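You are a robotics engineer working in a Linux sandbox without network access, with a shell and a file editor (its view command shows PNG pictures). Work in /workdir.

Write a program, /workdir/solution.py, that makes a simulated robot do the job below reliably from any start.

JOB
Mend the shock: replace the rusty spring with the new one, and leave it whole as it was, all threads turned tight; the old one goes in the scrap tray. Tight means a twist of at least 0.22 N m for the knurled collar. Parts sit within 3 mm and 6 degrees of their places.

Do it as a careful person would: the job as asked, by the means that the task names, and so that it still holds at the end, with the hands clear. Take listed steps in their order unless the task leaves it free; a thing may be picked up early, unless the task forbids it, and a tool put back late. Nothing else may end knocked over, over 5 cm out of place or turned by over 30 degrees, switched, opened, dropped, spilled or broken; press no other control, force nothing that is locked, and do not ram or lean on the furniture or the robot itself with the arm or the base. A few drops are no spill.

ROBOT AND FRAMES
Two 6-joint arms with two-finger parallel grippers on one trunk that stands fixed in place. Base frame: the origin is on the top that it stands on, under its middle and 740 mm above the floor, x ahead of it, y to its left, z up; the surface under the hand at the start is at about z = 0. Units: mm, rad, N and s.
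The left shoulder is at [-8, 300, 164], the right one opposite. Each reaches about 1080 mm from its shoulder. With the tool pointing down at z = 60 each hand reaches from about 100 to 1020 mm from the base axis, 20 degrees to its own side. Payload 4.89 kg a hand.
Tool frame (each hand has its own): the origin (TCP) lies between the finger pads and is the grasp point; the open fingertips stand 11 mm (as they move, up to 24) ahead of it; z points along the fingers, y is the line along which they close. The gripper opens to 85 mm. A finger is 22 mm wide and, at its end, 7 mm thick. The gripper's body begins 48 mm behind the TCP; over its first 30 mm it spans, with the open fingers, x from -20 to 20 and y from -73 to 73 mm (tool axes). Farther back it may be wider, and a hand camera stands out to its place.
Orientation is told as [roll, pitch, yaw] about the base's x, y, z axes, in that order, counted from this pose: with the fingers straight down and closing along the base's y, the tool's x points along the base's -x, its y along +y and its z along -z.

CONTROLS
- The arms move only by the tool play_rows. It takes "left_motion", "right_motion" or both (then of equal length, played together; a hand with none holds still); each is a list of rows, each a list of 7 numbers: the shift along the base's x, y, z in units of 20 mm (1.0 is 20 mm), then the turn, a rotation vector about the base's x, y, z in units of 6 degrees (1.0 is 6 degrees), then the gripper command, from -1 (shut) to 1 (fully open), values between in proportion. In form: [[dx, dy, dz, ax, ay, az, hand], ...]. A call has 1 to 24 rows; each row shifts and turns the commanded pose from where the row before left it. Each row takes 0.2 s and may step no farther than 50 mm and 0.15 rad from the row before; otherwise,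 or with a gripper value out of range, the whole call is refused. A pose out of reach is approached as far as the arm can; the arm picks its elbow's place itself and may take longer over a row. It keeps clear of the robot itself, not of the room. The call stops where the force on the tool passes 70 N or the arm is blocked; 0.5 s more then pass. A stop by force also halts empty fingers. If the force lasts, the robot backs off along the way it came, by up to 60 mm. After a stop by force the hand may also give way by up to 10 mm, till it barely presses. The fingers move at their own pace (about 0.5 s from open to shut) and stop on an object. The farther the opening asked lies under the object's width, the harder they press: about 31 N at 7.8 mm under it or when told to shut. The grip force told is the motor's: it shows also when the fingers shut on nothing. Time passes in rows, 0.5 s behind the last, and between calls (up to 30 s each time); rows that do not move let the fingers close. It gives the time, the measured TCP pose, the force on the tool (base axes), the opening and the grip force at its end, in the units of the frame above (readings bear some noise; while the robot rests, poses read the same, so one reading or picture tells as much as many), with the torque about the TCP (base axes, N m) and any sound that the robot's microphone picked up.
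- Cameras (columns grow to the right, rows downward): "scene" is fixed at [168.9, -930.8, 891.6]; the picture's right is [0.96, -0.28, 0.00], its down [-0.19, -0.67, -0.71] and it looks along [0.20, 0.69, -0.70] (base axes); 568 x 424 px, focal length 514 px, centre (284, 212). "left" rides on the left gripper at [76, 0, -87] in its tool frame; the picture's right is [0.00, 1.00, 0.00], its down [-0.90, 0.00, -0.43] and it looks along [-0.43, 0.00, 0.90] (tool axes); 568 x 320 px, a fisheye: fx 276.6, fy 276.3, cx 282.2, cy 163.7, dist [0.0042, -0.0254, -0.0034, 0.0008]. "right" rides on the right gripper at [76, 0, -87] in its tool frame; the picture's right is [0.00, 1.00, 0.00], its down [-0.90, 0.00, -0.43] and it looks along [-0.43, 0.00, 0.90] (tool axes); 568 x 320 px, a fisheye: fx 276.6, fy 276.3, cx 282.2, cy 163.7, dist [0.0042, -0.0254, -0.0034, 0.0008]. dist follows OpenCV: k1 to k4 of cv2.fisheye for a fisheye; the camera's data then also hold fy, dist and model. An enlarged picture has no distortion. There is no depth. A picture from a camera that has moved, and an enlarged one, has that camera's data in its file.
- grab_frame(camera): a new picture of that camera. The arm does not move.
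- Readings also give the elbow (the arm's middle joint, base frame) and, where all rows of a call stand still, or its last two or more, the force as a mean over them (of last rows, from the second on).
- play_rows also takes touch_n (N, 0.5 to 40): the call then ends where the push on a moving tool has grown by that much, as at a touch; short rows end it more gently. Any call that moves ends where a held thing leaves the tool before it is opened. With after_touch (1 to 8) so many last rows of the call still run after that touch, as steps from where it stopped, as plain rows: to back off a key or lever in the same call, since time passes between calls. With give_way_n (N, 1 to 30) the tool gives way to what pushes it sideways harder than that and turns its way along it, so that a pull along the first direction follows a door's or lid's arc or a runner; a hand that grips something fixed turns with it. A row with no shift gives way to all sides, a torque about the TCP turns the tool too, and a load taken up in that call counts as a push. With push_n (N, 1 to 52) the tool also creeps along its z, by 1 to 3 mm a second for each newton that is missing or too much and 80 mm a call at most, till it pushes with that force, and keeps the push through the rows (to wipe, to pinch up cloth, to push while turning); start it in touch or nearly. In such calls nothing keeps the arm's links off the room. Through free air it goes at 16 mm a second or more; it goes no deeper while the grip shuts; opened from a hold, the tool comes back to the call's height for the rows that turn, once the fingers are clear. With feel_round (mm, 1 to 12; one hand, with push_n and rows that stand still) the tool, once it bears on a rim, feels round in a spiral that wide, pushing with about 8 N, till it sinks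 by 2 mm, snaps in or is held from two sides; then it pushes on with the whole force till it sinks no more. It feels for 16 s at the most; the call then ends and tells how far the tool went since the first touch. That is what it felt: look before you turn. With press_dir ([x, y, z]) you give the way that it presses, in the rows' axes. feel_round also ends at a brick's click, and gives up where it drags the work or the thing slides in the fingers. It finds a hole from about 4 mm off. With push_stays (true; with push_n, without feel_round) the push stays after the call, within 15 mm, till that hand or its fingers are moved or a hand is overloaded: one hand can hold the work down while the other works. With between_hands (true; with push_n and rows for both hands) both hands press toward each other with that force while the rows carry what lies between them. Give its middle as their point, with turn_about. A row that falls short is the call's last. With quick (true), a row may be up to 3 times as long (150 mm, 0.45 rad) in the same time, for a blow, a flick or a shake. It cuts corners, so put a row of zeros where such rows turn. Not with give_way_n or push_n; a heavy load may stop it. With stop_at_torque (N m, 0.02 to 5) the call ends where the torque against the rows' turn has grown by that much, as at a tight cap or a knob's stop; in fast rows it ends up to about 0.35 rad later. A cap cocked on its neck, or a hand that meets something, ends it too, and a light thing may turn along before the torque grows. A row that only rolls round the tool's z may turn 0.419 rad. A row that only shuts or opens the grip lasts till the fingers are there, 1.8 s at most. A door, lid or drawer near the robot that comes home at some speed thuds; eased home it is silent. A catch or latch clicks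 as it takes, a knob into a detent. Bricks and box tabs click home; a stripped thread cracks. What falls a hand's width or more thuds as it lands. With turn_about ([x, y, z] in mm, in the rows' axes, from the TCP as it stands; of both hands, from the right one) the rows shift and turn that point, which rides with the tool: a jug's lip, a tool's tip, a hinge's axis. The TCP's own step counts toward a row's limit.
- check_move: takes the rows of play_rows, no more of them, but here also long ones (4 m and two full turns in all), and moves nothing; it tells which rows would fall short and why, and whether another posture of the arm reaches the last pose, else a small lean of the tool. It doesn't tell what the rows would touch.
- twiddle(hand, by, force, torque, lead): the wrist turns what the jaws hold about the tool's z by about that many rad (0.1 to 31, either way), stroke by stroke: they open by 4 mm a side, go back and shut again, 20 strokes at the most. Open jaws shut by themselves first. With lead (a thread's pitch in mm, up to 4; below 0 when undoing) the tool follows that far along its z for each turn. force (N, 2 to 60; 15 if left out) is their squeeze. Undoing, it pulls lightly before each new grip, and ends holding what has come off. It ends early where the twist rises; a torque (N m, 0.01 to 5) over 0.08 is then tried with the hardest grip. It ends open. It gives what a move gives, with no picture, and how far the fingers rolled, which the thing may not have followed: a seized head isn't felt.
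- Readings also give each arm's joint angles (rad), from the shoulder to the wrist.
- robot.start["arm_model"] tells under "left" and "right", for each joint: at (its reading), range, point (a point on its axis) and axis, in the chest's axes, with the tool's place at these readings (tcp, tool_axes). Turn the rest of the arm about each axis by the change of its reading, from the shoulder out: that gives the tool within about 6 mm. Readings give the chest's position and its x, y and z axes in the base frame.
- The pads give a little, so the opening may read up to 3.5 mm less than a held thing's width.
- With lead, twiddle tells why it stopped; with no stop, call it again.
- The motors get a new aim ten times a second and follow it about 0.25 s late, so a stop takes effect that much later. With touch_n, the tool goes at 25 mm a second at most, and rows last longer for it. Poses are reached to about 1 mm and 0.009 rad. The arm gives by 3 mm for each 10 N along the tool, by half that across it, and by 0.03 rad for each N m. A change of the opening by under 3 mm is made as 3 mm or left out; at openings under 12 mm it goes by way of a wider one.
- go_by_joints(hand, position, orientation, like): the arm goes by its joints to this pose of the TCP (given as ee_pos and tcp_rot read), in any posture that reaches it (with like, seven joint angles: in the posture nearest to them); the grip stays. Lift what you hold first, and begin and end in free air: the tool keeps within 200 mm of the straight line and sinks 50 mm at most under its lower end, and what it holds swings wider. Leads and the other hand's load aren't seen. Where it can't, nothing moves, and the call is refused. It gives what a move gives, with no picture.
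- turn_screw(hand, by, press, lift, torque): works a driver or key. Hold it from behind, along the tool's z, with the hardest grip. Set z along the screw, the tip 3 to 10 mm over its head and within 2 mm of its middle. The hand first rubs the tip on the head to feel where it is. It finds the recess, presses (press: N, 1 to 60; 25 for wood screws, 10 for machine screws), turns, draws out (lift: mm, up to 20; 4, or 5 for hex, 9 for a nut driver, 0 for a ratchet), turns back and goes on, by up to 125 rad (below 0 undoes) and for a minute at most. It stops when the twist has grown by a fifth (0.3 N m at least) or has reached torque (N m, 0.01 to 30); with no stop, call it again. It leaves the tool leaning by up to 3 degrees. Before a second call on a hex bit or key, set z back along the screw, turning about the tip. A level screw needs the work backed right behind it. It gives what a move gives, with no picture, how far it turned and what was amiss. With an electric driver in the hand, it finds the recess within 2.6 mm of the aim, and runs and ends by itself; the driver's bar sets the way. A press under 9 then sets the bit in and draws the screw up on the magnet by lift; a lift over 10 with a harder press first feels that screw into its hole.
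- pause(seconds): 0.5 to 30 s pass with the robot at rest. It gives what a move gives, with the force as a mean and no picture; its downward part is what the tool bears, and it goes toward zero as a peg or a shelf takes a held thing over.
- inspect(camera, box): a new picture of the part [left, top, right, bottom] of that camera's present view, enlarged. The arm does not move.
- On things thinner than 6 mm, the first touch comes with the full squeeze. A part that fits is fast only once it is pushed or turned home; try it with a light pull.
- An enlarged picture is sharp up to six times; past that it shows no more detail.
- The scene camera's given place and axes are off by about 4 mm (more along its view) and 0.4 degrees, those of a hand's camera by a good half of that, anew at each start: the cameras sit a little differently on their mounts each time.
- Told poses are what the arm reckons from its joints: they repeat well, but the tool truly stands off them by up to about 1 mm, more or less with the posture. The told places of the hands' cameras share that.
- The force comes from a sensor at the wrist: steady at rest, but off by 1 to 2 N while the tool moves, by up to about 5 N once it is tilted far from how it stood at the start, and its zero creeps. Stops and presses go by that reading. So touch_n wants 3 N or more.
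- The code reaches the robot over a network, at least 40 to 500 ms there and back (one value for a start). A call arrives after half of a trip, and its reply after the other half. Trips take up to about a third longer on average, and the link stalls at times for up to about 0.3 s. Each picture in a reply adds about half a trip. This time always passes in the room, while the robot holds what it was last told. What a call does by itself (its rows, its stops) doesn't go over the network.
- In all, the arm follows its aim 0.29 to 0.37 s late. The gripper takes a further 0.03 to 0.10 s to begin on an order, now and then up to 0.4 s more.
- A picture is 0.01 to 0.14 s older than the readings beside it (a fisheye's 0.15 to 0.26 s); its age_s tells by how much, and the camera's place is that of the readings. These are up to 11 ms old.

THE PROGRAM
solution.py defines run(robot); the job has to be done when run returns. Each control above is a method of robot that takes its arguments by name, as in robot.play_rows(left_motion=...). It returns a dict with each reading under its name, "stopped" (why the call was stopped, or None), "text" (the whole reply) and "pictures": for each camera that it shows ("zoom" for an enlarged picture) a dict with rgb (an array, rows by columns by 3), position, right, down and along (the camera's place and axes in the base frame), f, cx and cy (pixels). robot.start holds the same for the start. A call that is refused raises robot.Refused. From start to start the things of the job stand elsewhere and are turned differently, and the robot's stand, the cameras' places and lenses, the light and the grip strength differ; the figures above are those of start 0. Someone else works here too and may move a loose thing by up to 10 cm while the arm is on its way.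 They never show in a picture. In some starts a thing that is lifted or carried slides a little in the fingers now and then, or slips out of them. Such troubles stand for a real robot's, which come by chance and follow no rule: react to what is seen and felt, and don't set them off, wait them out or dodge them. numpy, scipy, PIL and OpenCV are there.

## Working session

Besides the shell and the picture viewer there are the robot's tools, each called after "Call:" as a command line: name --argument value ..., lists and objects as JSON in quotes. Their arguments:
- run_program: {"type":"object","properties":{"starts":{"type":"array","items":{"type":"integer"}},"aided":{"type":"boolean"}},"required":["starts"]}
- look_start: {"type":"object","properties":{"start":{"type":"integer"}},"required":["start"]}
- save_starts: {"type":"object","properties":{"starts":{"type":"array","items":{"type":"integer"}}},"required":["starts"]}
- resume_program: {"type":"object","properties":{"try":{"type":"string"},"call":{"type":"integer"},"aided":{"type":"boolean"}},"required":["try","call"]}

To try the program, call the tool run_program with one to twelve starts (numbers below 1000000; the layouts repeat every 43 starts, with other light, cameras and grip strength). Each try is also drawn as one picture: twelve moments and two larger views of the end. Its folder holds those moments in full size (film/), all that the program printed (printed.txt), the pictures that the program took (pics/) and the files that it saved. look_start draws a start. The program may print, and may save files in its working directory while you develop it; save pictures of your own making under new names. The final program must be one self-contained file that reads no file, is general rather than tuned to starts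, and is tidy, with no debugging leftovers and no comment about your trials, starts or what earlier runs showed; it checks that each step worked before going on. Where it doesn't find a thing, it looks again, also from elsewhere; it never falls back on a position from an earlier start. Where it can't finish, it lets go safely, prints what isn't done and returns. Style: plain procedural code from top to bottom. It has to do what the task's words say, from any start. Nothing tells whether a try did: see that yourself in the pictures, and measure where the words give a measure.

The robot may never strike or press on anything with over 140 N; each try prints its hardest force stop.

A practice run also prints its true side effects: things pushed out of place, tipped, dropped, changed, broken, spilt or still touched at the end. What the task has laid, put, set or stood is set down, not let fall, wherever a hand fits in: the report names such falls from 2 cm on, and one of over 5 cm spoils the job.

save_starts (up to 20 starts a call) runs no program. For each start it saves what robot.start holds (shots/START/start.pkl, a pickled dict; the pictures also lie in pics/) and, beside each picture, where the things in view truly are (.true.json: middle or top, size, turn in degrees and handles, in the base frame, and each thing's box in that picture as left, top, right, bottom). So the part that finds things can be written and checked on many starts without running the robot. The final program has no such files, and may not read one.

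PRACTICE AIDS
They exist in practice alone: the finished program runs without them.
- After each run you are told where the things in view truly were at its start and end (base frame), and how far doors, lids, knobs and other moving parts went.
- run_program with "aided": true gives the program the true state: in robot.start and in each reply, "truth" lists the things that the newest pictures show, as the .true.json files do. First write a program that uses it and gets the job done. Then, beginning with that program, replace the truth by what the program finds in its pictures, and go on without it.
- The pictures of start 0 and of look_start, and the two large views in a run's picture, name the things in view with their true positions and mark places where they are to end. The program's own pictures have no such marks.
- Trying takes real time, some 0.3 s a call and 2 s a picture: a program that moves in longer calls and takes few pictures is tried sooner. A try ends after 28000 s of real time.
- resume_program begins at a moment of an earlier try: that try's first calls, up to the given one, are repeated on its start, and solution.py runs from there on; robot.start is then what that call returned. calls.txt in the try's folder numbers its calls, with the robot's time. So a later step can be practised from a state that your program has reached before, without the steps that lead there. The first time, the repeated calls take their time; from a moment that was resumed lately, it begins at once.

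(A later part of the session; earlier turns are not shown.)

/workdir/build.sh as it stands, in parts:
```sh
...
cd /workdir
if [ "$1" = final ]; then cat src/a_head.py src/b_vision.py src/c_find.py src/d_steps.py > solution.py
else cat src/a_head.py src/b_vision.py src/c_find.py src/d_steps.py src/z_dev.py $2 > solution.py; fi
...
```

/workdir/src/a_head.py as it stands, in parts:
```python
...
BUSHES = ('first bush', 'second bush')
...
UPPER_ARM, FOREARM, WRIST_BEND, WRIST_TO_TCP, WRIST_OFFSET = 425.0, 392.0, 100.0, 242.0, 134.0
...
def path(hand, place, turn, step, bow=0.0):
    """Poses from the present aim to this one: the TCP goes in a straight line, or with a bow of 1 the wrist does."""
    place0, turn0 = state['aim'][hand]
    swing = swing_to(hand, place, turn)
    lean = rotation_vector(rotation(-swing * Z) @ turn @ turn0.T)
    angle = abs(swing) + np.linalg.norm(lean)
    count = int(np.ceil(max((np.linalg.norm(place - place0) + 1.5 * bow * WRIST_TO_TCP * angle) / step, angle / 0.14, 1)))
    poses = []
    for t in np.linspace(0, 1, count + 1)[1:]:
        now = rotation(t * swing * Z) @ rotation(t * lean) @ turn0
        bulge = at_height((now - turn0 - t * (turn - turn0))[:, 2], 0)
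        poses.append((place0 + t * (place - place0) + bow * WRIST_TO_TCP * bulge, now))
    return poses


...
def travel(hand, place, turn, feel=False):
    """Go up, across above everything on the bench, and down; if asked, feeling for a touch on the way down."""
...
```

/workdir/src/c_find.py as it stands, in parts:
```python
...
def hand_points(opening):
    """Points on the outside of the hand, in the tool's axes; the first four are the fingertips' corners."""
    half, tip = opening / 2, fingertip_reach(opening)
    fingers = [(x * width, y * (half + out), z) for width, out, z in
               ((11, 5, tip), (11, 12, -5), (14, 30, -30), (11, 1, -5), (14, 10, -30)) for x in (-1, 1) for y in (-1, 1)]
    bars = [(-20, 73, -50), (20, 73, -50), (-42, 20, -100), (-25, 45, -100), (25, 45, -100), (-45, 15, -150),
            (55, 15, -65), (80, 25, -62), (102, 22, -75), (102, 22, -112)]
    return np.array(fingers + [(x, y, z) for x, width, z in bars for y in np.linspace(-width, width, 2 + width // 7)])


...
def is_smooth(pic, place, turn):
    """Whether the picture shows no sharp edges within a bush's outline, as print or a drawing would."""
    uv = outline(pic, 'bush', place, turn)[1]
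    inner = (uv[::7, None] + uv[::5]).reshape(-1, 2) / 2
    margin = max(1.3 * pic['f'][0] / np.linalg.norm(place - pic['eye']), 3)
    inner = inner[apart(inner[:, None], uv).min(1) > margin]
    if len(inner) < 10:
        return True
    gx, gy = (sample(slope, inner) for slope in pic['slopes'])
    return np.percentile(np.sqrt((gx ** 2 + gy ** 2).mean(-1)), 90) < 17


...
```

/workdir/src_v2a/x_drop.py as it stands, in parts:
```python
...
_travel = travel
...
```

```bash
cd /workdir && cat src/d_steps.py
```

```text
# ---------------------------------------------------------------- holding and setting down

def over_shock(hand):
    return apart(tcp(hand), state['shock']) < 12


def reach_down(hand, place, turn, opening, depth):
    """Bring the open fingers down round a thing, feeling for a touch over the last stretch."""
    above = place + depth * Z
    if apart(aim(hand), place) > 25 or aim(hand)[2] > above[2] + 100:
        state['opening'][hand] = opening
    travel(hand, above + 25 * Z, turn)
    if abs(jaw_gap(hand) - opening) > 3:
        jaws(hand, opening)
    settle(hand, above, turn)
    if go(hand, place, step=2.0, touch_n=5):
        if tcp(hand)[2] > place[2] + 6:
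            raise Trouble('the fingers met something on their way down')
        place = at_height(place, tcp(hand)[2] + 2)
    settle(hand, place, turn)


def grip(hand, name):
    jaws(hand, 0)
    if abs(jaw_gap(hand) - PARTS[name]['width']) > 3.5:
        raise Trouble(f'the fingers missed the {name}')


def note_hold(hand, name, middle, attitude):
    """Note that the hand holds the part, which has this pose."""
    turn = tool_axes(hand)
    offset, attitude = (middle - tcp(hand)) @ turn, turn.T @ attitude
    state['held'][hand], state['lies'][name] = name, None
    state['in hand'] = offset if abs(attitude[1, 2]) > 0.7 else offset * [1, 0, 1], attitude


def held_pose(hand):
    offset, attitude = state['in hand']
    return tcp(hand) + tool_axes(hand) @ offset, tool_axes(hand) @ attitude


def check_hold(hand):
    """See how the part sits in the fingers now; it may have slid or swung. False if it is not seen."""
    name, (middle, attitude) = state['held'][hand], held_pose(hand)
    shape, (across, between, along) = PARTS[name]['shape'], tool_axes(hand).T
    pivot = tcp(hand) + 16 * along
    pic = close_view(hand, (pivot + middle) / 2, {'bush': 26, 'spring': 50}.get(shape, 38))
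    best = refine(pic, shape, middle, attitude, [across, between, along], [between], 2.0)
    if best[2] < 0.7:
        others = {'bush': [np.eye(3), DOWN], 'spring': [rotation(a * Z) for a in all_round(6)]}.get(shape, [np.eye(3)])
        poses = [(pivot + swing @ (middle - pivot), swing @ attitude @ other)
                 for a in np.radians(np.arange(-36, 37, 6)) for swing in [rotation(a * between)] for other in others]
        for place, turn in search(pic, shape, poses, lattice(across, along, 12, 1.5), 1.5)[:5]:
            spins = [between] + [turn[:, 2]] * (shape == 'spring')
            fit = refine(pic, shape, place, turn, [across, between, along], spins, 2.0)
            if fit[2] > best[2] + 0.07:
                best = fit
    if best[2] > 0.38:
        note_hold(hand, name, *best[:2])
    return best[2] > 0.38


def resting_pitch(name):
    """The pitch of the hand at which the held part is the right way up: a bush lies, the others stand."""
    x, y, z = state['in hand'][1][:, 2]
    return 0.0 if abs(y) > 0.7 else wrap(2 * (np.arctan2(z, x) if name in BUSHES else -np.arctan2(x, z))) / 2


def leave(hand):
    """Note that the held part now rests where it is."""
    name = state['held'][hand]
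    state['lies'][name], state['held'][hand] = held_pose(hand), None
    state['last seen'][name] = state['lies'][name][0]


def release(hand):
    opening = PARTS[state['held'][hand]]['opening']
    leave(hand)
    jaws(hand, opening)
    go(hand, aim(hand) + 45 * Z, step=20)


def set_down(hand, spots, floor=0.0):
    """Lower the held part, the right way up, onto one of the spots until it bears, and let go."""
    name = state['held'][hand]
    part, spring = PARTS[name], PARTS[name]['shape'] == 'spring'
    for _ in range(1 + spring):
        check_hold(hand)
        pitch = np.clip(resting_pitch(name), -1.05 if spring else -0.62, 1.1)
        options = [(at_height(spot, floor + part['on_bench']) - turn @ state['in hand'][0], turn, cost)
                   for spot, cost in spots for turn in [facing(yaw, pitch) for yaw in all_round()]]
        _, place, turn = clearest([hand], name, options, part['opening'])
        travel(hand, place + 38 * Z, turn)
        spots = [(place + turn @ state['in hand'][0], 0.0)]
    if not (go(hand, place + 6 * Z, step=2.5, touch_n=4) or go(hand, place - 14 * Z, step=1.0, touch_n=4)):
        raise Trouble(f'the {name} met no support')
    if tcp(hand)[2] > place[2] + 12 + 25 * abs(resting_pitch(name) - pitch):
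        state['bare'][apart(BENCH, place) < 40] = 0
        raise Trouble(f'the {name} met something on its way down')
    release(hand)


def lay_aside(hand):
    set_down(hand, free_spots(state['held'][hand]))


def draw_off(hand):
    """Take the held part up and clear; a bush that is in the eye comes out sideways first."""
    name, middle = state['held'][hand], held_pose(hand)[0]
    if name in BUSHES and np.linalg.norm(middle - state['shock']) < 30:
        go(hand, aim(hand) + bush_way(name) * (BUSH_OFFSET + 20 - (middle - state['shock']) @ bush_way(name)), step=3)
    go(hand, aim(hand) + 12 * Z, step=4)
    go(hand, at_height(aim(hand), max(aim(hand)[2], HIGH if PARTS[name]['shape'] == 'spring' else LOW)), step=15)


def make_safe():
    """After a step has failed: set down what a hand holds, open the jaws and take the hands up."""
    for hand in sorted(state['at work']):
        for _ in range(4):
            try:
                if state['held'][hand]:
                    draw_off(hand)
                    lay_aside(hand)
                elif jaw_gap(hand) > 8 and state['opening'][hand] == 0:
                    jaws(hand, min(jaw_gap(hand) + 16, 85))
                go(hand, at_height(aim(hand), max(aim(hand)[2], LOW)), step=20)
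                break
            except Trouble as trouble:
                print(f'While making safe: {trouble}.')
                state['failed'].append(state['chosen'])


# ---------------------------------------------------------------- taking parts from the bench

def grasps(name, middle, attitude):
    """The poses (place, turn, cost) in which the part can be taken; one that is the wrong way up is taken aslant."""
    part, axis, options = PARTS[name], attitude[:, 2], []
    if not right_way_up(name, attitude):
        for yaw in all_round() if name in BUSHES else bearing(axis) + all_round(2):
            for pitch in {'bush': [0.96], 'spring': [-0.55, 0.55, 0.8, 1.05]}.get(part['shape'], [-0.55, 1.0]):
                turn = facing(yaw, pitch)
                if part['shape'] == 'spring':
                    place = middle + 20 * axis * np.sign(pitch * axis @ level(yaw)) - 12 * turn[:, 2]
                elif name in BUSHES:
                    place = middle + 14 * level(yaw) + (18 if axis[2] > 0 else 12.3) * Z
                else:
                    place = middle - turn @ [np.sign(pitch) * 6, 0, 18]
                options.append((place, turn, 10 * abs(pitch - 0.8)))
        return options
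    tip = fingertip_reach(part['width'])
    for index, yaw in enumerate(bearing(axis) + all_round(4) if name in BUSHES else all_round()):
        endwise = name in BUSHES and index % 2
        target = middle + (2.8 if endwise else -5.5) * axis * (name in BUSHES) + (part['ahead'] - tip) * Z
        for pitch in (0.0, 0.3, -0.3, 0.55, -0.55):
            turn = facing(yaw, pitch)
            place = target - turn @ [-7 * np.sign(pitch), 0, tip] + 4 * abs(np.sin(pitch)) * Z
            cost = (20 * endwise if name in BUSHES else 60 * abs(turn[:, 1] @ axis)) + (12 + 15 * abs(pitch)) * bool(pitch)
            if name == 'new spring':
                cost += 12 * (abs(wrist_roll(MAIN, state['shock'], facing(spring_yaw(turn.T @ attitude)))) > 2.6)
            options.append((place, turn, cost))
    return options


def spring_yaw(attitude):
    """The yaw at which a spring that has this attitude in the hand is turned as the old one was."""
    return state['wire end'] - bearing(DOWN @ attitude[:, 0])


def take_from_bench(name, middle, attitude):
    part = PARTS[name]
    hand, place, turn = clearest(SIDE, name, grasps(name, middle, attitude), part['opening'])
    take_turn(hand)
    state['opening'][hand] = part['opening']
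    travel(hand, place + 55 * Z, turn, feel=crowding(hand, name, place + 55 * Z, turn, part['opening']) > 6)
    pic = close_view(hand, middle, {'bush': 26, 'spring': 60}.get(part['shape'], 40))
    seen, _, share = refine(pic, part['shape'], middle, attitude, [X, Y], [], 4.0)
    if share < 0.3:
        raise Trouble(f'the {name} is no longer where it was')
    shift = (seen - middle) * (share > 0.6)
    reach_down(hand, place + shift, turn, part['opening'], 24)
    grip(hand, name)
    note_hold(hand, name, middle + shift, attitude)
    outward = at_height(middle - state['shock'], 0)
    go(hand, aim(hand) + 12 * Z + unit(outward) * max(35 + part['width'] / 2 - np.linalg.norm(outward), 0), step=4)
    go(hand, aim(hand) + 45 * Z, step=15)
    return hand


# ---------------------------------------------------------------- taking parts from the shock

def seated(name):
    place, turn = where(name)
    middle, attitude = seat(name)
    return (np.linalg.norm(place - middle) < (6 if PARTS[name]['shape'] == 'spring' else 3.5)
            and abs(turn[:, 2] @ attitude[:, 2]) > 0.95)


def wind_back(height, roll):
    """With open jaws round the collar at this height, bring the wrist to this roll."""
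    collar = PARTS['collar']
    place = at_height(state['shock'], height + collar['ahead'])
    turn = facing(middle_yaw(MAIN, place) + roll)
    if over_shock(MAIN) and aim(MAIN)[2] < place[2] + 10:
        jaws(MAIN, collar['opening'])
        spin(MAIN, swing_to(MAIN, place, turn))
        settle(MAIN, place, turn)
    else:
        reach_down(MAIN, place, turn, collar['opening'], 14)


def comes_away():
    """Try a light pull on what the jaws hold. If it stays, the hand goes back."""
    place, before = aim(MAIN), tcp(MAIN)[2]
    go(MAIN, place + 4 * Z, step=2)
    if tcp(MAIN)[2] > before + 2.2:
        return True
    go(MAIN, place)
    return False


def unscrew_collar(height):
    """Turn the collar up its thread, stroke by stroke, until it comes away in the fingers."""
    top = PARTS['collar']['on_shock'] + THREAD_ANGLE * THREAD_LEAD + 0.4
    for _ in range(14):
        wind_back(height, -2.7)
        grip(MAIN, 'collar')
        spin(MAIN, 5.4, 5.4 * THREAD_LEAD)
        height = min(height + 5.4 * THREAD_LEAD, top)
        if height > top - 2.2 and comes_away():
            note_hold(MAIN, 'collar', tcp(MAIN) - PARTS['collar']['ahead'] * Z, np.eye(3))
            return
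    raise Trouble('the collar does not come off')


def take_from_shock(name):
    part, (middle, attitude) = PARTS[name], where(name)
    take_turn(MAIN)
    if seated(name):
        middle = seat(name)[0]
    if name == 'collar' and middle[2] < 179:
        unscrew_collar(middle[2])
    else:
        place, yaw = middle + part['ahead'] * Z, state['shock yaw']
        if name in BUSHES:
            place, yaw = place + 5.8 * bush_way(name), bearing(-bush_way(name))
        if abs(wrist_roll(MAIN, place, facing(yaw))) > 2.85:
            yaw += np.pi
        reach_down(MAIN, place, facing(yaw), part['opening'], 24 if name in BUSHES else 16)
        grip(MAIN, name)
        note_hold(MAIN, name, middle, attitude)
    draw_off(MAIN)
    return MAIN


def take(name):
    """Take the part from wherever it is. Gives the hand that holds it."""
    pose = state['lies'][name]
    if pose is None or not on_shock(pose[0]):
        pose = find(name)
    return take_from_shock(name) if on_shock(pose[0]) else take_from_bench(name, *pose)


def pick_up(name):
    """Get the part into the left hand with the fingers straight down, by way of a free spot if need be."""
    for _ in range(4):
        hand = take(name)
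        if hand == MAIN and abs(resting_pitch(name)) < 0.15 and abs(state['in hand'][1][1, 2]) < 0.15:
            return
        lay_aside(hand)
    raise Trouble(f'the {name} could not be taken the right way up')


# ---------------------------------------------------------------- the steps: taking the shock apart

def make_room(_):
    stand_by(MAIN, 400)
    take_turn(MAIN)


def find_shock_and_tray(_):
    survey()
    state['tray'] = tray_in(state['views'])
    if state['tray'] is None:
        raise Trouble('the scrap tray was not found')
    if not any(measure_shock(guess) for guess in shock_guesses()):
        raise Trouble('the shock was not found')
    for name in PARTS.keys() - {'new spring'}:
        state['lies'][name], state['last seen'][name] = seat(name), seat(name)[0]
    state['last seen']['new spring'] = next(iter(colour_guesses('new spring')), HIGH * Z)
    map_bench()


def remove(name):
    if on_shock(where(name)[0]):
        lay_aside(take(name))


def note_wire_end(name):
    pose = look_on_shock(name)
    if pose is not None:
        state['lies'][name], state['wire end'] = (seat(name)[0], pose[1]), bearing(pose[1][:, 0])


def in_tray(name):
    """Whether the part stands or lies on the floor of the tray."""
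    place, turn = where(name)
    if on_shock(place):
        return False
    find_tray()
    return (depth_in(state['tray'][1], place) > 16 and place[2] < (60 if upright(turn) else 36)
            and not 0.15 < abs(turn[2, 2]) < 0.97)


def scrap(name):
    if not in_tray(name):
        pick_up(name)
        set_down(MAIN, [(find_tray(), 0.0)], TRAY_FLOOR)
        state['lies'][name] = look_for(name, state['last seen'][name], 22) or state['lies'][name]
        if not in_tray(name):
            raise Trouble(f'the {name} is not in the tray')


def check_tray(name):
    forget(name)
    scrap(name)


# ---------------------------------------------------------------- the steps: putting the shock together

def carrying_pose(middle, yaw):
    """The tool pose at this yaw that puts the held part's middle here, the right way up."""
    pitch = resting_pitch(state['held'][MAIN])
    turn = facing(yaw, pitch if abs(pitch) > 0.025 else 0.0)
    return middle - turn @ state['in hand'][0], turn


def bring(name, middle, yaw, pitch, slide):
    """Carry the held part here, and see that it has not swung or slid in the fingers by more than this."""
    travel(MAIN, *carrying_pose(middle, yaw))
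    if not check_hold(MAIN):
        raise Trouble(f'the {name} is not seen in the fingers')
    if abs(resting_pitch(name)) > pitch or not slide[0] < state['in hand'][0][2] - PARTS[name]['ahead'] < slide[1]:
        raise Trouble(f'the {name} has shifted too far in the fingers')


def slide_on(name, yaw, height):
    """Lower the held ring or spring over the shock's body until its middle rests at this height."""
    above = at_height(state['shock'], 216 + PARTS[name]['on_bench'])
    bring(name, above, yaw, 0.15, (-7, 2 if name == 'new spring' else 7))
    settle(MAIN, *carrying_pose(above, yaw))
    end = aim(MAIN)[2] - above[2] + height
    for _ in range(8):
        free = force(MAIN)
        touched = aim(MAIN)[2] > end + 6 and go(MAIN, at_height(aim(MAIN), end + 5), step=3.0, touch_n=5)
        if not (touched or go(MAIN, at_height(aim(MAIN), end - 5), step=1.0, touch_n=4)):
            raise Trouble(f'the {name} met no seat')
        if tcp(MAIN)[2] < end + 2.5:
            return
        go(MAIN, aim(MAIN) - 2 * Z, rest=2)
        go(MAIN, aim(MAIN) + 4 * Z + 0.8 * unit((force(MAIN) - free) * [1, 1, 0]))
    raise Trouble(f'the {name} catches on its way down')


def check_seat(name):
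    """The part was felt to reach its place; see that it has stayed there."""
    state['lies'][name] = look_on_shock(name) or seat(name)
    if not seated(name):
        raise Trouble(f'the {name} is not on its seat')


def fit_loose_part(name):
    if seated(name):
        return
    pick_up(name)
    yaw = spring_yaw(state['in hand'][1]) if name == 'new spring' else state['shock yaw']
    roll = np.clip(wrist_roll(MAIN, state['shock'], facing(yaw)), -2.9, 2.9)
    slide_on(name, middle_yaw(MAIN, state['shock']) + roll, PARTS[name]['on_shock'])
    release(MAIN)
    check_seat(name)


def screw_stroke(angle, sink, rate):
    """Turn the collar down its thread. Gives the angle turned, and whether the twist rose."""
    before = wrist_roll(MAIN, *state['aim'][MAIN])
    stopped = spin(MAIN, -angle, -sink, rate, stop_at_torque=0.2)
    return before - wrist_roll(MAIN, *state['aim'][MAIN]), stopped


def screw_on_collar(name):
    home = PARTS[name]['on_shock']
    pick_up(name)
    slide_on(name, middle_yaw(MAIN, state['shock']) + 2.7, home + THREAD_ANGLE * THREAD_LEAD)
    leave(MAIN)
    go(MAIN, aim(MAIN) - 1.2 * Z)
    turned, _ = screw_stroke(5.4, 5.4 * THREAD_LEAD, 0.3)
    if comes_away():
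        note_hold(MAIN, name, *held_pose(MAIN))
        raise Trouble('the collar did not catch the thread')
    for _ in range(11):
        left = max(THREAD_ANGLE - turned, 0)
        wind_back(home + left * THREAD_LEAD + 0.3, 2.7)
        grip(MAIN, name)
        angle = min(5.4, left - 1.5) if left > 3.5 else 5.4
        more, stopped = screw_stroke(angle, min(angle, left) * THREAD_LEAD, 0.4 if left > 3.5 else 0.1)
        turned += more
        if stopped and turned > THREAD_ANGLE - 5:
            break
    else:
        raise Trouble('the collar does not run down to the washer')
    for torque in (TIGHT_TORQUE, TIGHT_TORQUE, 0.8 * TIGHT_TORQUE):
        wind_back(home + 0.3, 1.0)
        reply = command('twiddle', hand=MAIN, by=2.0, force=30, torque=torque, lead=1.5)
        state['aim'][MAIN], state['opening'][MAIN] = (tcp(MAIN), tool_axes(MAIN)), jaw_gap(MAIN)
        if 'rose to the torque asked' in reply['text']:
            go(MAIN, at_height(state['shock'], LOW), facing(yaw_of(tool_axes(MAIN))), step=20)
            check_seat(name)
            return
    raise Trouble('the collar does not come tight')


def push_bush_in(name):
    if seated(name):
        return
    pick_up(name)
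    home, out = seat(name)[0], bush_way(name)
    yaw = bearing(out * np.sign(state['in hand'][1][0, 2]))
    bring(name, home + 14 * out + 45 * Z, yaw, 0.25, (-8, 5))
    place, turn = carrying_pose(home, yaw)
    if (turn @ state['in hand'][1][:, 2]) @ out > -0.95 or not 1.5 < (place + 17 * turn[:, 2] - home) @ out < 14:
        raise Trouble(f'the {name} has shifted too far in the fingers')
    go(MAIN, place + 14 * out + 45 * Z, turn)
    go(MAIN, place + 14 * out, step=15)
    for aside, up in ((0, -0.7), (0, -2.1), (0, 0.7), (1.5, -0.7), (-1.5, -0.7), (0, -3.4), (0, 2.1)):
        target = place + aside * np.cross(Z, out) + up * Z
        settle(MAIN, target + 9 * out, turn)
        go(MAIN, target - 4 * out, step=1.0, touch_n=11)
        if (tcp(MAIN) - target) @ out < 2.8:
            go(MAIN, aim(MAIN) - 3.5 * out, step=1.0)
            go(MAIN, aim(MAIN) + out * max((tcp(MAIN) - aim(MAIN)) @ out, 0))
            release(MAIN)
            check_seat(name)
            return
        go(MAIN, target + 9 * out, step=3)
    raise Trouble(f'the {name} does not go into the eye')


def squeeze_bushes_home(_):
    """Pinch both bushes end to end; their width together tells whether they are home."""
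    for name in BUSHES:
        push_bush_in(name)
    place = state['shock'] + 14 * Z
    turn = min((facing(state['shock yaw'] + a) for a in (0, np.pi)), key=lambda t: abs(wrist_roll(MAIN, place, t)))
    reach_down(take_turn(MAIN), place, turn, 64, 22)
    jaws(MAIN, 0)
    if jaw_gap(MAIN) > BUSHES_WIDTH + 0.4:
        for side in (1, -1, 0):
            go(MAIN, place + 3 * side * bush_way(BUSHES[0]), step=1.5)
    width = jaw_gap(MAIN)
    jaws(MAIN, 64)
    popped = 'pop' in state['reply']['text']
    go(MAIN, at_height(place, LOW), step=20)
    if popped or abs(width - BUSHES_WIDTH) > 0.7:
        for name in BUSHES:
            forget(name)
        raise Trouble(f'the bushes are not home: they measure {width:.1f} mm end to end')


def clear_hands(_):
    stand_by(take_turn(MAIN), 300)


# ---------------------------------------------------------------- the job

STEPS = [
    ('make room for the left arm', make_room, None),
    ('find the shock and the scrap tray', find_shock_and_tray, None),
    ('find the new spring', find, 'new spring'),
    ('pull out the first bush', remove, 'first bush'),
    ('pull out the second bush', remove, 'second bush'),
    ('take off the collar', remove, 'collar'),
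    ('lift off the washer', remove, 'washer'),
    ('see how the rusty spring is turned', note_wire_end, 'rusty spring'),
    ('put the rusty spring in the scrap tray', scrap, 'rusty spring'),
    ('fit the new spring', fit_loose_part, 'new spring'),
    ('fit the washer', fit_loose_part, 'washer'),
    ('screw the collar tight', screw_on_collar, 'collar'),
    ('push in the first bush', push_bush_in, 'first bush'),
    ('push in the second bush', push_bush_in, 'second bush'),
    ('squeeze the bushes home', squeeze_bushes_home, None),
    ('see that the rusty spring is still in the tray', check_tray, 'rusty spring'),
]


def begin(robot):
    start = robot.start
    chest, chest_axes = np.array(start['chest position']), np.array(start['chest axes'])
    state.update({'robot': robot, 'reply': start, 'aim': {}, 'opening': {}, 'held': {}, 'foot': {}, 'mount': {},
                  'lens': {}, 'lies': dict.fromkeys(PARTS), 'last seen': {}, 'at work': set(SIDE), 'wire end': 0.0,
                  'surveys': 0, 'sweeps': 0, 'failed': [], 'chosen': (MAIN, np.zeros(3), DOWN),
                  'open': np.full(BENCH.shape[:2], 500.0)})
    for hand in SIDE:
        state['aim'][hand] = (tcp(hand), tool_axes(hand))
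        state['opening'][hand], state['held'][hand], state['mount'][hand] = 85, None, np.zeros(3)
        state['foot'][hand] = chest + np.array(start['arm_model'][hand]['point'][0]) @ chest_axes
        pic, turn = picture(hand, start['pictures'][hand]), tool_axes(hand)
        state['lens'][hand] = dict(pic, eye=(pic['eye'] - tcp(hand)) @ turn, axes=pic['axes'] @ turn)


def attempt(title, step, name):
    """Do a step. After a failure the hands let go safely, the part is looked for anew and the step begins again."""
    for _ in range(6):
        try:
            step(name)
            return True
        except Trouble as trouble:
            print(f'Trying to {title}: {trouble}.')
            state['failed'].append(state['chosen'])
            if name:
                forget(name)
            make_safe()
    return False


def run(robot):
    begin(robot)
    for number, (title, step, name) in enumerate(STEPS):
        if not attempt(title, step, name):
            print('Not done: ' + '; '.join(entry[0] for entry in STEPS[number:]) + '.')
            break
    else:
        print('The shock is mended and the rusty spring is in the scrap tray.')
    attempt('take the hands clear', clear_hands, None)
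```

```bash
cd /workdir && cat src/z_dev.py src/x_drop.py lg.sh sv.py
```

```text
# ======================= development logging (not part of the final program)
import sys, pickle, time, traceback, builtins, copy
_LOG = open('log.txt', 'w')
def _log(*a):
    _LOG.write(' '.join(str(x) for x in a) + '\n'); _LOG.flush()
def print(*a):
    _log('PRINT', *a); builtins.print(*a)
def _r(v, n=1): return np.round(np.asarray(v, float), n).tolist()
_N = [0]; _TRUTH = [None]
class _Proxy:
    def __init__(s, robot): s._r = robot; s.start = robot.start; s.Refused = robot.Refused
    def __getattr__(s, name):
        f = getattr(s._r, name)
        def g(**kw):
            r = f(**kw); _N[0] += 1
            if r.get('truth') and r.get('pictures'): _TRUTH[0] = r['truth']
            if name in ('inspect', 'grab_frame'):
                _log('  #%d' % _N[0], name, kw.get('camera'))
            else:
                h = kw.get('hand') or ('left' if 'left_motion' in kw else 'right')
                ex = ' | '.join(l for l in r['text'].split('\n') if not l.startswith(('t:', 'left_', 'right_', 'chest', 'right joints', 'left joints', 'stops so far')))
                ex = ex.replace('the force on the tool changed by as much as was asked; the commanded pose now lies on the row\'s line, as far along as the tool got', 'TOUCH')
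                _log('  #%d' % _N[0], r['t'], h[0], r[h + '_ee_pos'], r[h + '_tcp_rot'], 'F', r[h + '_wrist_force'], 'Tz', r[h + '_wrist_torque'][2], 'w', r[h + '_grip_width'], r[h + '_finger_force'], ex[:300])
            return r
        return g
def _true(name):
    key = {'collar': 'knurled collar', 'washer': 'nylon washer', 'first bush': 'eye bush', 'second bush': 'eye bush', 'shock': 'knurled collar'}.get(name, name)
    return [(t['centre'], t['yaw'], t['tilt']) for t in (_TRUTH[0] or []) if t['name'] == key]
def _pose(p, t): return '%s ax %s ph %d' % (_r(p), _r(t[:, 2], 3), np.degrees(bearing(t[:, 0])))
def _wrap(name, after):
    f = globals()[name]
    def g(*a, **k):
        t0 = time.process_time(); out = f(*a, **k)
        if name == 'fit_resting' and sys._getframe(1).f_code.co_name != 'look_for': return out
        try: _log('*', name, after(out, *a, **k), 'cpu %.1f' % (time.process_time() - t0))
        except Exception: _log('*', name, 'logfail', traceback.format_exc())
        return out
    globals()[name] = g
_SH = []
_refine = refine
def refine(*a, **k):
    out = _refine(*a, **k); _SH.append(round(out[2], 2))
    if sys._getframe(1).f_code.co_name == 'take_from_bench': _log('* precheck', _r(out[0] - a[2]), _sh())
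    return out
def _sh():
    s = list(_SH)[-8:]; _SH.clear(); return s
_wrap('fit_shock', lambda o, *a: '%s %.2f %s' % (_pose(o[0], o[1]), o[2], _sh()))
_wrap('measure_shock', lambda o, *a: '%s shock %s yaw %.3f mount %s true %s' % (o, _r(state.get('shock', [0]), 2), state.get('shock yaw', 9), _r(state['mount'][MAIN], 2), _true('shock')))
_wrap('fit_resting', lambda o, pic, name, *a: sys._getframe(2).f_code.co_name + ' ' + '%s %s %.2f %s true %s' % (name, _pose(o[0], o[1]), o[2], _sh(), _true(name)))
_wrap('look_on_shock', lambda o, name, *a: '%s %s %s true %s' % (name, o and _pose(*o), _sh(), _true(name)))
_wrap('check_hold', lambda o, h: '%s inhand %s world %s %s true %s' % (state['held'][h], _pose(*state['in hand']), _r(tcp(h) + tool_axes(h) @ state['in hand'][0]), _sh(), _true(state['held'][h])))
_wrap('tray_in', lambda o, v: '%s true %s' % (o is not None and _r(o[0]), _true('scrap tray')))
_wrap('shock_guesses', lambda o: _r(o))
_wrap('colour_guesses', lambda o, n: '%s %s' % (n, _r(o)))
_wrap('clearest', lambda o, hands, n, opts, opening, target=None: '%s %s %s yaw %d pitch %.2f crowd %.0f from %s' % (n, o[0], _r(o[1]), np.degrees(yaw_of(o[2])), np.arcsin(o[2][2, 0]), crowding(o[0], n, o[1], o[2], opening, target), sys._getframe(2).f_code.co_name))
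_wrap('patch_guesses', lambda o, pic, n, p: '%s patch %s -> %s true %s' % (n, _r(p), [(_r(f[0], 0), round(f[1][2, 2], 1), round(f[2], 2)) for f in o], _true(n)))
def _dump_maps(o):
    pickle.dump({k: state[k] for k in ('bare', 'open', 'shock', 'tray', 'foot')}, open('maps.pkl', 'wb')); return ''
_wrap('map_bench', _dump_maps)
_close_view = close_view
def close_view(hand, target, half):
    pic = _close_view(hand, target, half)
    f = sys._getframe(1)
    loc = {k: v for k, v in f.f_locals.items() if isinstance(v, (str, int, float, np.ndarray))}
    rec = dict(caller=f.f_code.co_name, locals=loc, hand=hand, tcp=tcp(hand), axes=tool_axes(hand), truth=_TRUTH[0], gap=jaw_gap(hand),
               pic=dict(pic, rgb=cv2.imencode('.png', pic['rgb'].astype(np.uint8))[1]),
               state={k: copy.deepcopy(state.get(k)) for k in ('shock', 'shock yaw', 'wire end', 'in hand', 'held', 'lies', 'tray', 'foot', 'mount')})
    pickle.dump(rec, open('view_%04d.pkl' % _N[0], 'wb'))
    return pic
_go = go
def go(hand, place, turn=None, **k):
    if apart(aim(hand), place) > 30 and min(aim(hand)[2], place[2]) < 250: _log('!!! LOW MOVE', _r(aim(hand)), _r(place), ''.join(traceback.format_stack(limit=4)))
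    return _go(hand, place, turn, **k)
_attempt = attempt
def attempt(title, step, arguments):
    _log('STEP', title, 'call', _N[0], 't', state['reply']['t'])
    if DEV_SAVE:
        pickle.dump({k: v for k, v in state.items() if k not in ('robot', 'views', 'reply')}, open('state_%d.pkl' % _N[0], 'wb'))
    return _attempt(title, step, arguments)
_run = run
DEV_SAVE = False
def run(robot):
    try: _run(_Proxy(robot))
    except Exception:
        _log(traceback.format_exc()); raise


# dev only: open the fingers in mid carry now and then, to exercise the recovery code
import random
_travel = travel
_RNG = [None]; _DROPPED = {}
def travel(hand, place, turn):
    name = state['held'][hand]
    if _RNG[0] is None: _RNG[0] = random.Random(int(abs(state['robot'].start['left_ee_pos'][0]) * 10) + SEED)
    if name and name in DROP_NAMES and _DROPPED.get(name, 0) < 1 and sum(_DROPPED.values()) < MAX_DROPS and apart(aim(hand), place) > 40 and _RNG[0].random() < DROP_P:
        _DROPPED[name] = _DROPPED.get(name, 0) + 1
        t = _RNG[0].uniform(0.0, 1.0)
        h = max(aim(hand)[2], HIGH if 'spring' in name else LOW)
        go(hand, at_height(aim(hand), h))
        go(hand, at_height(aim(hand) + t * (place - aim(hand)), h))
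        _log('!!! FORCED DROP', name, _r(tcp(hand)))
        state['opening'][hand] = PARTS[name]['width'] + 12
        play(hand, [state['aim'][hand]])
        state['opening'][hand] = 0
        play(hand, [state['aim'][hand]])
    return _travel(hand, place, turn)
SEED = 1; DROP_P = 0.4; MAX_DROPS = 3
DROP_NAMES = ('first bush', 'second bush', 'collar', 'washer')
#!/bin/bash
# lg.sh RUNDIR [from-pattern] [to-pattern] [width]: compact log
grep -v '^  #' $1/log.txt | sed -n "/${2:-STEP}/,\$p" | sed "1!{/${3:-NEVER}/q}" | grep -v 'clearest.*look_for' | sed 's/np.float64//g; s/(the readings are from.*//; s/\[0\.[0-9]*, [0-9., ]*\] true/true/; s/ cpu [0-9.]*$//; s/\.0\([],)]\)/\1/g; s/first bush/b1/g; s/second bush/b2/g; s/fit_resting look_for/fit/; s/, /,/g' | cut -c1-${4:-160}
# sv.py RUN FROM TO [max] : sheet of recorded views
exec(open('vt.py').read())
run,a,b=sys.argv[1],int(sys.argv[2]),int(sys.argv[3]); mx=int(sys.argv[4]) if len(sys.argv)>4 else 12
ims=[];labs=[]
for f in sorted(glob.glob(run+'/view_*.pkl')):
    n=int(f[-8:-4])
    if a<=n<=b:
        r=rec(f); ims.append(r['pic']['rgb']); labs.append(f[-8:-4]+' '+r['caller'])
sheet(ims[:mx],cols=4,w=380,labels=labs)
```

```bash
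cd /workdir && python3 - <<'E'
import re
def sub(f,a,b):
    s=open(f).read(); assert s.count(a)==1,(f,a,s.count(a)); open(f,'w').write(s.replace(a,b))
sub('src/a_head.py',"""    count = int(np.ceil(max((np.linalg.norm(place - place0) + 1.5 * bow * WRIST_TO_TCP * angle) / step, angle / 0.14, 1)))
""","""    length = np.linalg.norm(place - place0) + 1.5 * bow * WRIST_TO_TCP * angle
    count = int(np.ceil(max(length / step, angle / 0.14, 1)))
""")
sub('src/c_find.py',"""    fingers = [(x * width, y * (half + out), z) for width, out, z in
               ((11, 5, tip), (11, 12, -5), (14, 30, -30), (11, 1, -5), (14, 10, -30)) for x in (-1, 1) for y in (-1, 1)]
""","""    sections = (11, 5, tip), (11, 12, -5), (14, 30, -30), (11, 1, -5), (14, 10, -30)
    fingers = [(x * width, y * (half + out), z) for width, out, z in sections for x in (-1, 1) for y in (-1, 1)]
""")
sub('src/d_steps.py',"""            cost = (20 * endwise if name in BUSHES else 60 * abs(turn[:, 1] @ axis)) + (12 + 15 * abs(pitch)) * bool(pitch)
""","""            cost = 20 * endwise if name in BUSHES else 60 * abs(turn[:, 1] @ axis)
            cost += 12 + 15 * abs(pitch) if pitch else 0
""")
sub('src/x_drop.py',"def travel(hand, place, turn):","def travel(hand, place, turn, **kw):")
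sub('src/x_drop.py',"return _travel(hand, place, turn)","return _travel(hand, place, turn, **kw)")
sub('src/c_find.py',"90) < 17","90) < 14")
E
./build.sh final && python3 lint.py && ./build.sh dev src/x_drop.py && cp -r src src_v2b
```

```text
1585 solution.py
unused ['run']
long []
1695 solution.py
```

Call:
run_program --starts '[2,3,7,10,12,14]' --aided true

```text
start 2: the program ran to its end; ended at 774 s after 449 calls; force stops 0; side effects: none; picture: runs/025_start2/film.png
truly, at the start (base frame, mm): new spring middle [371.0, -132.0, 48.0], turned 128.0 degrees; nylon washer middle [350.0, 50.0, 155.0], turned -90.0 degrees; knurled collar middle [350.0, 50.0, 166.0], turned -90.0 degrees; eye bush middle [350.0, 61.0, 195.0], turned 90.0 degrees; eye bush middle [350.0, 39.0, 195.0], turned 90.0 degrees; rusty spring middle [350.0, 50.0, 104.0], turned -90.0 degrees; shock scrap top [430.0, 330.0, 4.0], turned -90.0 degrees; leaflet middle [721.0, -206.0, 133.0], turned -74.0 degrees; scrap tray middle [430.0, 330.0, 18.0], turned -90.0 degrees; wooden mallet middle [790.0, 550.0, 30.0], turned -82.0 degrees
truly, at the end (base frame, mm): new spring middle [349.0, 50.0, 104.0], turned -84.0 degrees; nylon washer middle [350.0, 50.0, 155.0], turned -91.0 degrees; knurled collar middle [350.0, 50.0, 166.0], turned -158.0 degrees; eye bush middle [350.0, 61.0, 195.0], turned 0.0 degrees; eye bush middle [350.0, 39.0, 195.0], turned 0.0 degrees; rusty spring middle [432.0, 332.0, 52.0], turned -90.0 degrees
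Trying to pull out the first bush: the first bush slipped out of the fingers.
Trying to pull out the second bush: the second bush slipped out of the fingers.
The shock is mended and the rusty spring is in the scrap tray.

start 3: the program ran to its end; ended at 993 s after 497 calls; force stops 0; side effects: none; picture: runs/025_start3/film.png
truly, at the start (base frame, mm): new spring middle [266.0, -205.0, 48.0], turned -119.0 degrees; nylon washer middle [250.0, -50.0, 155.0], turned -90.0 degrees; knurled collar middle [250.0, -50.0, 166.0], turned -90.0 degrees; eye bush middle [250.0, -39.0, 195.0], turned 90.0 degrees; eye bush middle [250.0, -61.0, 195.0], turned 90.0 degrees; rusty spring middle [250.0, -50.0, 104.0], turned -90.0 degrees; shock scrap top [330.0, 230.0, 4.0], turned -90.0 degrees; leaflet middle [643.0, -266.0, 133.0], turned -79.0 degrees; scrap tray middle [330.0, 230.0, 18.0], turned -90.0 degrees
truly, at the end (base frame, mm): new spring middle [250.0, -50.0, 104.0], turned -93.0 degrees; nylon washer middle [250.0, -50.0, 156.0], turned -90.0 degrees; knurled collar middle [397.0, -14.0, 6.0], turned -21.0 degrees; eye bush middle [197.0, 89.0, 10.0], turned -135.0 degrees; eye bush middle [397.0, 77.0, 10.0], turned 81.0 degrees; rusty spring middle [332.0, 230.0, 52.0], turned -105.0 degrees; shock scrap top [330.0, 231.0, 4.0], turned -89.0 degrees; scrap tray middle [330.0, 231.0, 18.0], turned -89.0 degrees
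Trying to pull out the second bush: the second bush slipped out of the fingers.
Trying to take off the collar: the collar slipped out of the fingers.
Trying to screw the collar tight: the collar met no seat.
Trying to screw the collar tight: the collar met no seat.
Trying to screw the collar tight: the collar met no seat.
Trying to screw the collar tight: the collar met no seat.
Trying to screw the collar tight: the collar met no seat.
Trying to screw the collar tight: the collar met no seat.
Not done: screw the collar tight; push in the first bush; push in the second bush; squeeze the bushes home; see that the rusty spring is still in the tray.

start 7: the program ran to its end; ended at 3638 s after 1204 calls; force stops 0; side effects: none; picture: runs/025_start7/film.png
truly, at the start (base frame, mm): new spring middle [365.0, -274.0, 48.0], turned 94.0 degrees; nylon washer middle [350.0, -50.0, 155.0], turned -90.0 degrees; knurled collar middle [350.0, -50.0, 166.0], turned -90.0 degrees; eye bush middle [350.0, -39.0, 195.0], turned 90.0 degrees; eye bush middle [350.0, -61.0, 195.0], turned 90.0 degrees; rusty spring middle [350.0, -50.0, 104.0], turned -90.0 degrees; shock scrap top [430.0, 230.0, 4.0], turned -90.0 degrees; leaflet middle [677.0, -260.0, 133.0], turned -70.0 degrees; scrap tray middle [430.0, 230.0, 18.0], turned -90.0 degrees
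truly, at the end (base frame, mm): new spring middle [350.0, -50.0, 104.0], turned -76.0 degrees; nylon washer middle [350.0, -49.0, 155.0], turned -133.0 degrees; knurled collar middle [350.0, -50.0, 166.0], turned -169.0 degrees; eye bush middle [350.0, -39.0, 195.0], turned 180.0 degrees; eye bush middle [350.0, -61.0, 195.0], turned -180.0 degrees; rusty spring middle [432.0, 229.0, 52.0], turned -104.0 degrees; shock scrap top [430.0, 230.0, 4.0], turned -90.0 degrees
Trying to pull out the second bush: the second bush slipped out of the fingers.
Trying to lift off the washer: the washer slipped out of the fingers.
Trying to lift off the washer: the fingers missed the washer.
Trying to lift off the washer: the left hand fell short of its aim.
Trying to lift off the washer: the washer was not found.
Trying to put the rusty spring in the scrap tray: the rusty spring is not in the tray.
Trying to put the rusty spring in the scrap tray: the rusty spring met something on its way down.
While making safe: the rusty spring met no support.
While making safe: the rusty spring met no support.
While making safe: the rusty spring met no support.
While making safe: the rusty spring met no support.
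Trying to fit the new spring: the rusty spring slipped out of the fingers.
Trying to fit the washer: there is no room to work with the washer.
Trying to push in the first bush: the first bush slipped out of the fingers.
The shock is mended and the rusty spring is in the scrap tray.

start 10: the program ran to its end; ended at 849 s after 446 calls; force stops 0; side effects: none; picture: runs/025_start10/film.png
truly, at the start (base frame, mm): new spring middle [476.0, -164.0, 48.0], turned -67.0 degrees; nylon washer middle [350.0, -50.0, 155.0], turned -90.0 degrees; knurled collar middle [350.0, -50.0, 166.0], turned -90.0 degrees; eye bush middle [350.0, -39.0, 195.0], turned 90.0 degrees; eye bush middle [350.0, -61.0, 195.0], turned 90.0 degrees; rusty spring middle [350.0, -50.0, 104.0], turned -90.0 degrees; shock scrap top [430.0, 230.0, 4.0], turned -90.0 degrees; leaflet middle [722.0, -266.0, 133.0], turned -98.0 degrees; scrap tray middle [430.0, 230.0, 18.0], turned -90.0 degrees
truly, at the end (base frame, mm): new spring middle [350.0, -50.0, 104.0], turned -90.0 degrees; nylon washer middle [350.0, -50.0, 155.0], turned -134.0 degrees; knurled collar middle [350.0, -50.0, 166.0], turned -71.0 degrees; eye bush middle [350.0, -39.0, 195.0], turned 180.0 degrees; eye bush middle [350.0, -61.0, 195.0], turned 0.0 degrees; rusty spring middle [432.0, 230.0, 52.0], turned -105.0 degrees; shock scrap top [430.0, 230.0, 4.0], turned -90.0 degrees
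Trying to pull out the first bush: the first bush slipped out of the fingers.
Trying to take off the collar: the collar slipped out of the fingers.
Trying to fit the washer: the washer slipped out of the fingers.
The shock is mended and the rusty spring is in the scrap tray.

start 12: the program ran to its end; ended at 549 s after 325 calls; force stops 0; side effects: none; picture: runs/025_start12/film.png
truly, at the start (base frame, mm): new spring middle [213.0, -148.0, 48.0], turned 75.0 degrees; nylon washer middle [250.0, -50.0, 155.0], turned -90.0 degrees; knurled collar middle [250.0, -50.0, 166.0], turned -90.0 degrees; eye bush middle [250.0, -39.0, 195.0], turned 90.0 degrees; eye bush middle [250.0, -61.0, 195.0], turned 90.0 degrees; rusty spring middle [250.0, -50.0, 104.0], turned -90.0 degrees; shock scrap top [330.0, 230.0, 4.0], turned -90.0 degrees; leaflet middle [532.0, -303.0, 133.0], turned -102.0 degrees; scrap tray middle [330.0, 230.0, 18.0], turned -90.0 degrees
truly, at the end (base frame, mm): new spring middle [326.0, -428.0, 24.0], turned -71.0 degrees; nylon washer middle [272.0, 52.0, 5.0], turned -137.0 degrees; knurled collar middle [342.0, -10.0, 6.0], turned 101.0 degrees; eye bush middle [198.0, 88.0, 10.0], turned -135.0 degrees; eye bush middle [404.0, 16.0, 10.0], turned -120.0 degrees; rusty spring middle [334.0, 233.0, 52.0], turned -102.0 degrees; shock scrap top [330.0, 230.0, 4.0], turned -90.0 degrees; scrap tray middle [330.0, 230.0, 18.0], turned -90.0 degrees
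Trying to take off the collar: the collar slipped out of the fingers.
Trying to lift off the washer: the washer slipped out of the fingers.
Trying to fit the new spring: the new spring slipped out of the fingers.
Trying to fit the new spring: the new spring slipped out of the fingers.
Trying to fit the new spring: there is no room to work with the new spring.
Trying to fit the new spring: there is no room to work with the new spring.
Trying to fit the new spring: there is no room to work with the new spring.
Trying to fit the new spring: there is no room to work with the new spring.
Not done: fit the new spring; fit the washer; screw the collar tight; push in the first bush; push in the second bush; squeeze the bushes home; see that the rusty spring is still in the tray.

start 14: the program ran to its end; ended at 862 s after 500 calls; force stops 0; side effects: none; picture: runs/025_start14/film.png
truly, at the start (base frame, mm): new spring middle [255.0, -86.0, 48.0], turned -42.0 degrees; nylon washer middle [250.0, 50.0, 155.0], turned -90.0 degrees; knurled collar middle [250.0, 50.0, 166.0], turned -90.0 degrees; eye bush middle [250.0, 61.0, 195.0], turned 90.0 degrees; eye bush middle [250.0, 39.0, 195.0], turned 90.0 degrees; rusty spring middle [250.0, 50.0, 104.0], turned -90.0 degrees; shock scrap top [330.0, 330.0, 4.0], turned -90.0 degrees; leaflet middle [489.0, -159.0, 133.0], turned -96.0 degrees; wooden mallet middle [690.0, 550.0, 30.0], turned -82.0 degrees; scrap tray middle [330.0, 330.0, 18.0], turned -90.0 degrees
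truly, at the end (base frame, mm): new spring middle [251.0, 50.0, 104.0], turned -92.0 degrees; nylon washer middle [250.0, 50.0, 155.0], turned -164.0 degrees; knurled collar middle [250.0, 50.0, 166.0], turned -170.0 degrees; eye bush middle [250.0, 61.0, 195.0], turned 180.0 degrees; eye bush middle [250.0, 39.0, 195.0], turned 180.0 degrees; rusty spring middle [331.0, 330.0, 52.0], turned -75.0 degrees; shock scrap top [330.0, 330.0, 4.0], turned -90.0 degrees; scrap tray middle [330.0, 330.0, 18.0], turned -90.0 degrees
Trying to pull out the first bush: the first bush slipped out of the fingers.
Trying to take off the collar: the collar slipped out of the fingers.
Trying to fit the washer: the washer slipped out of the fingers.
The shock is mended and the rusty spring is in the scrap tray.
```

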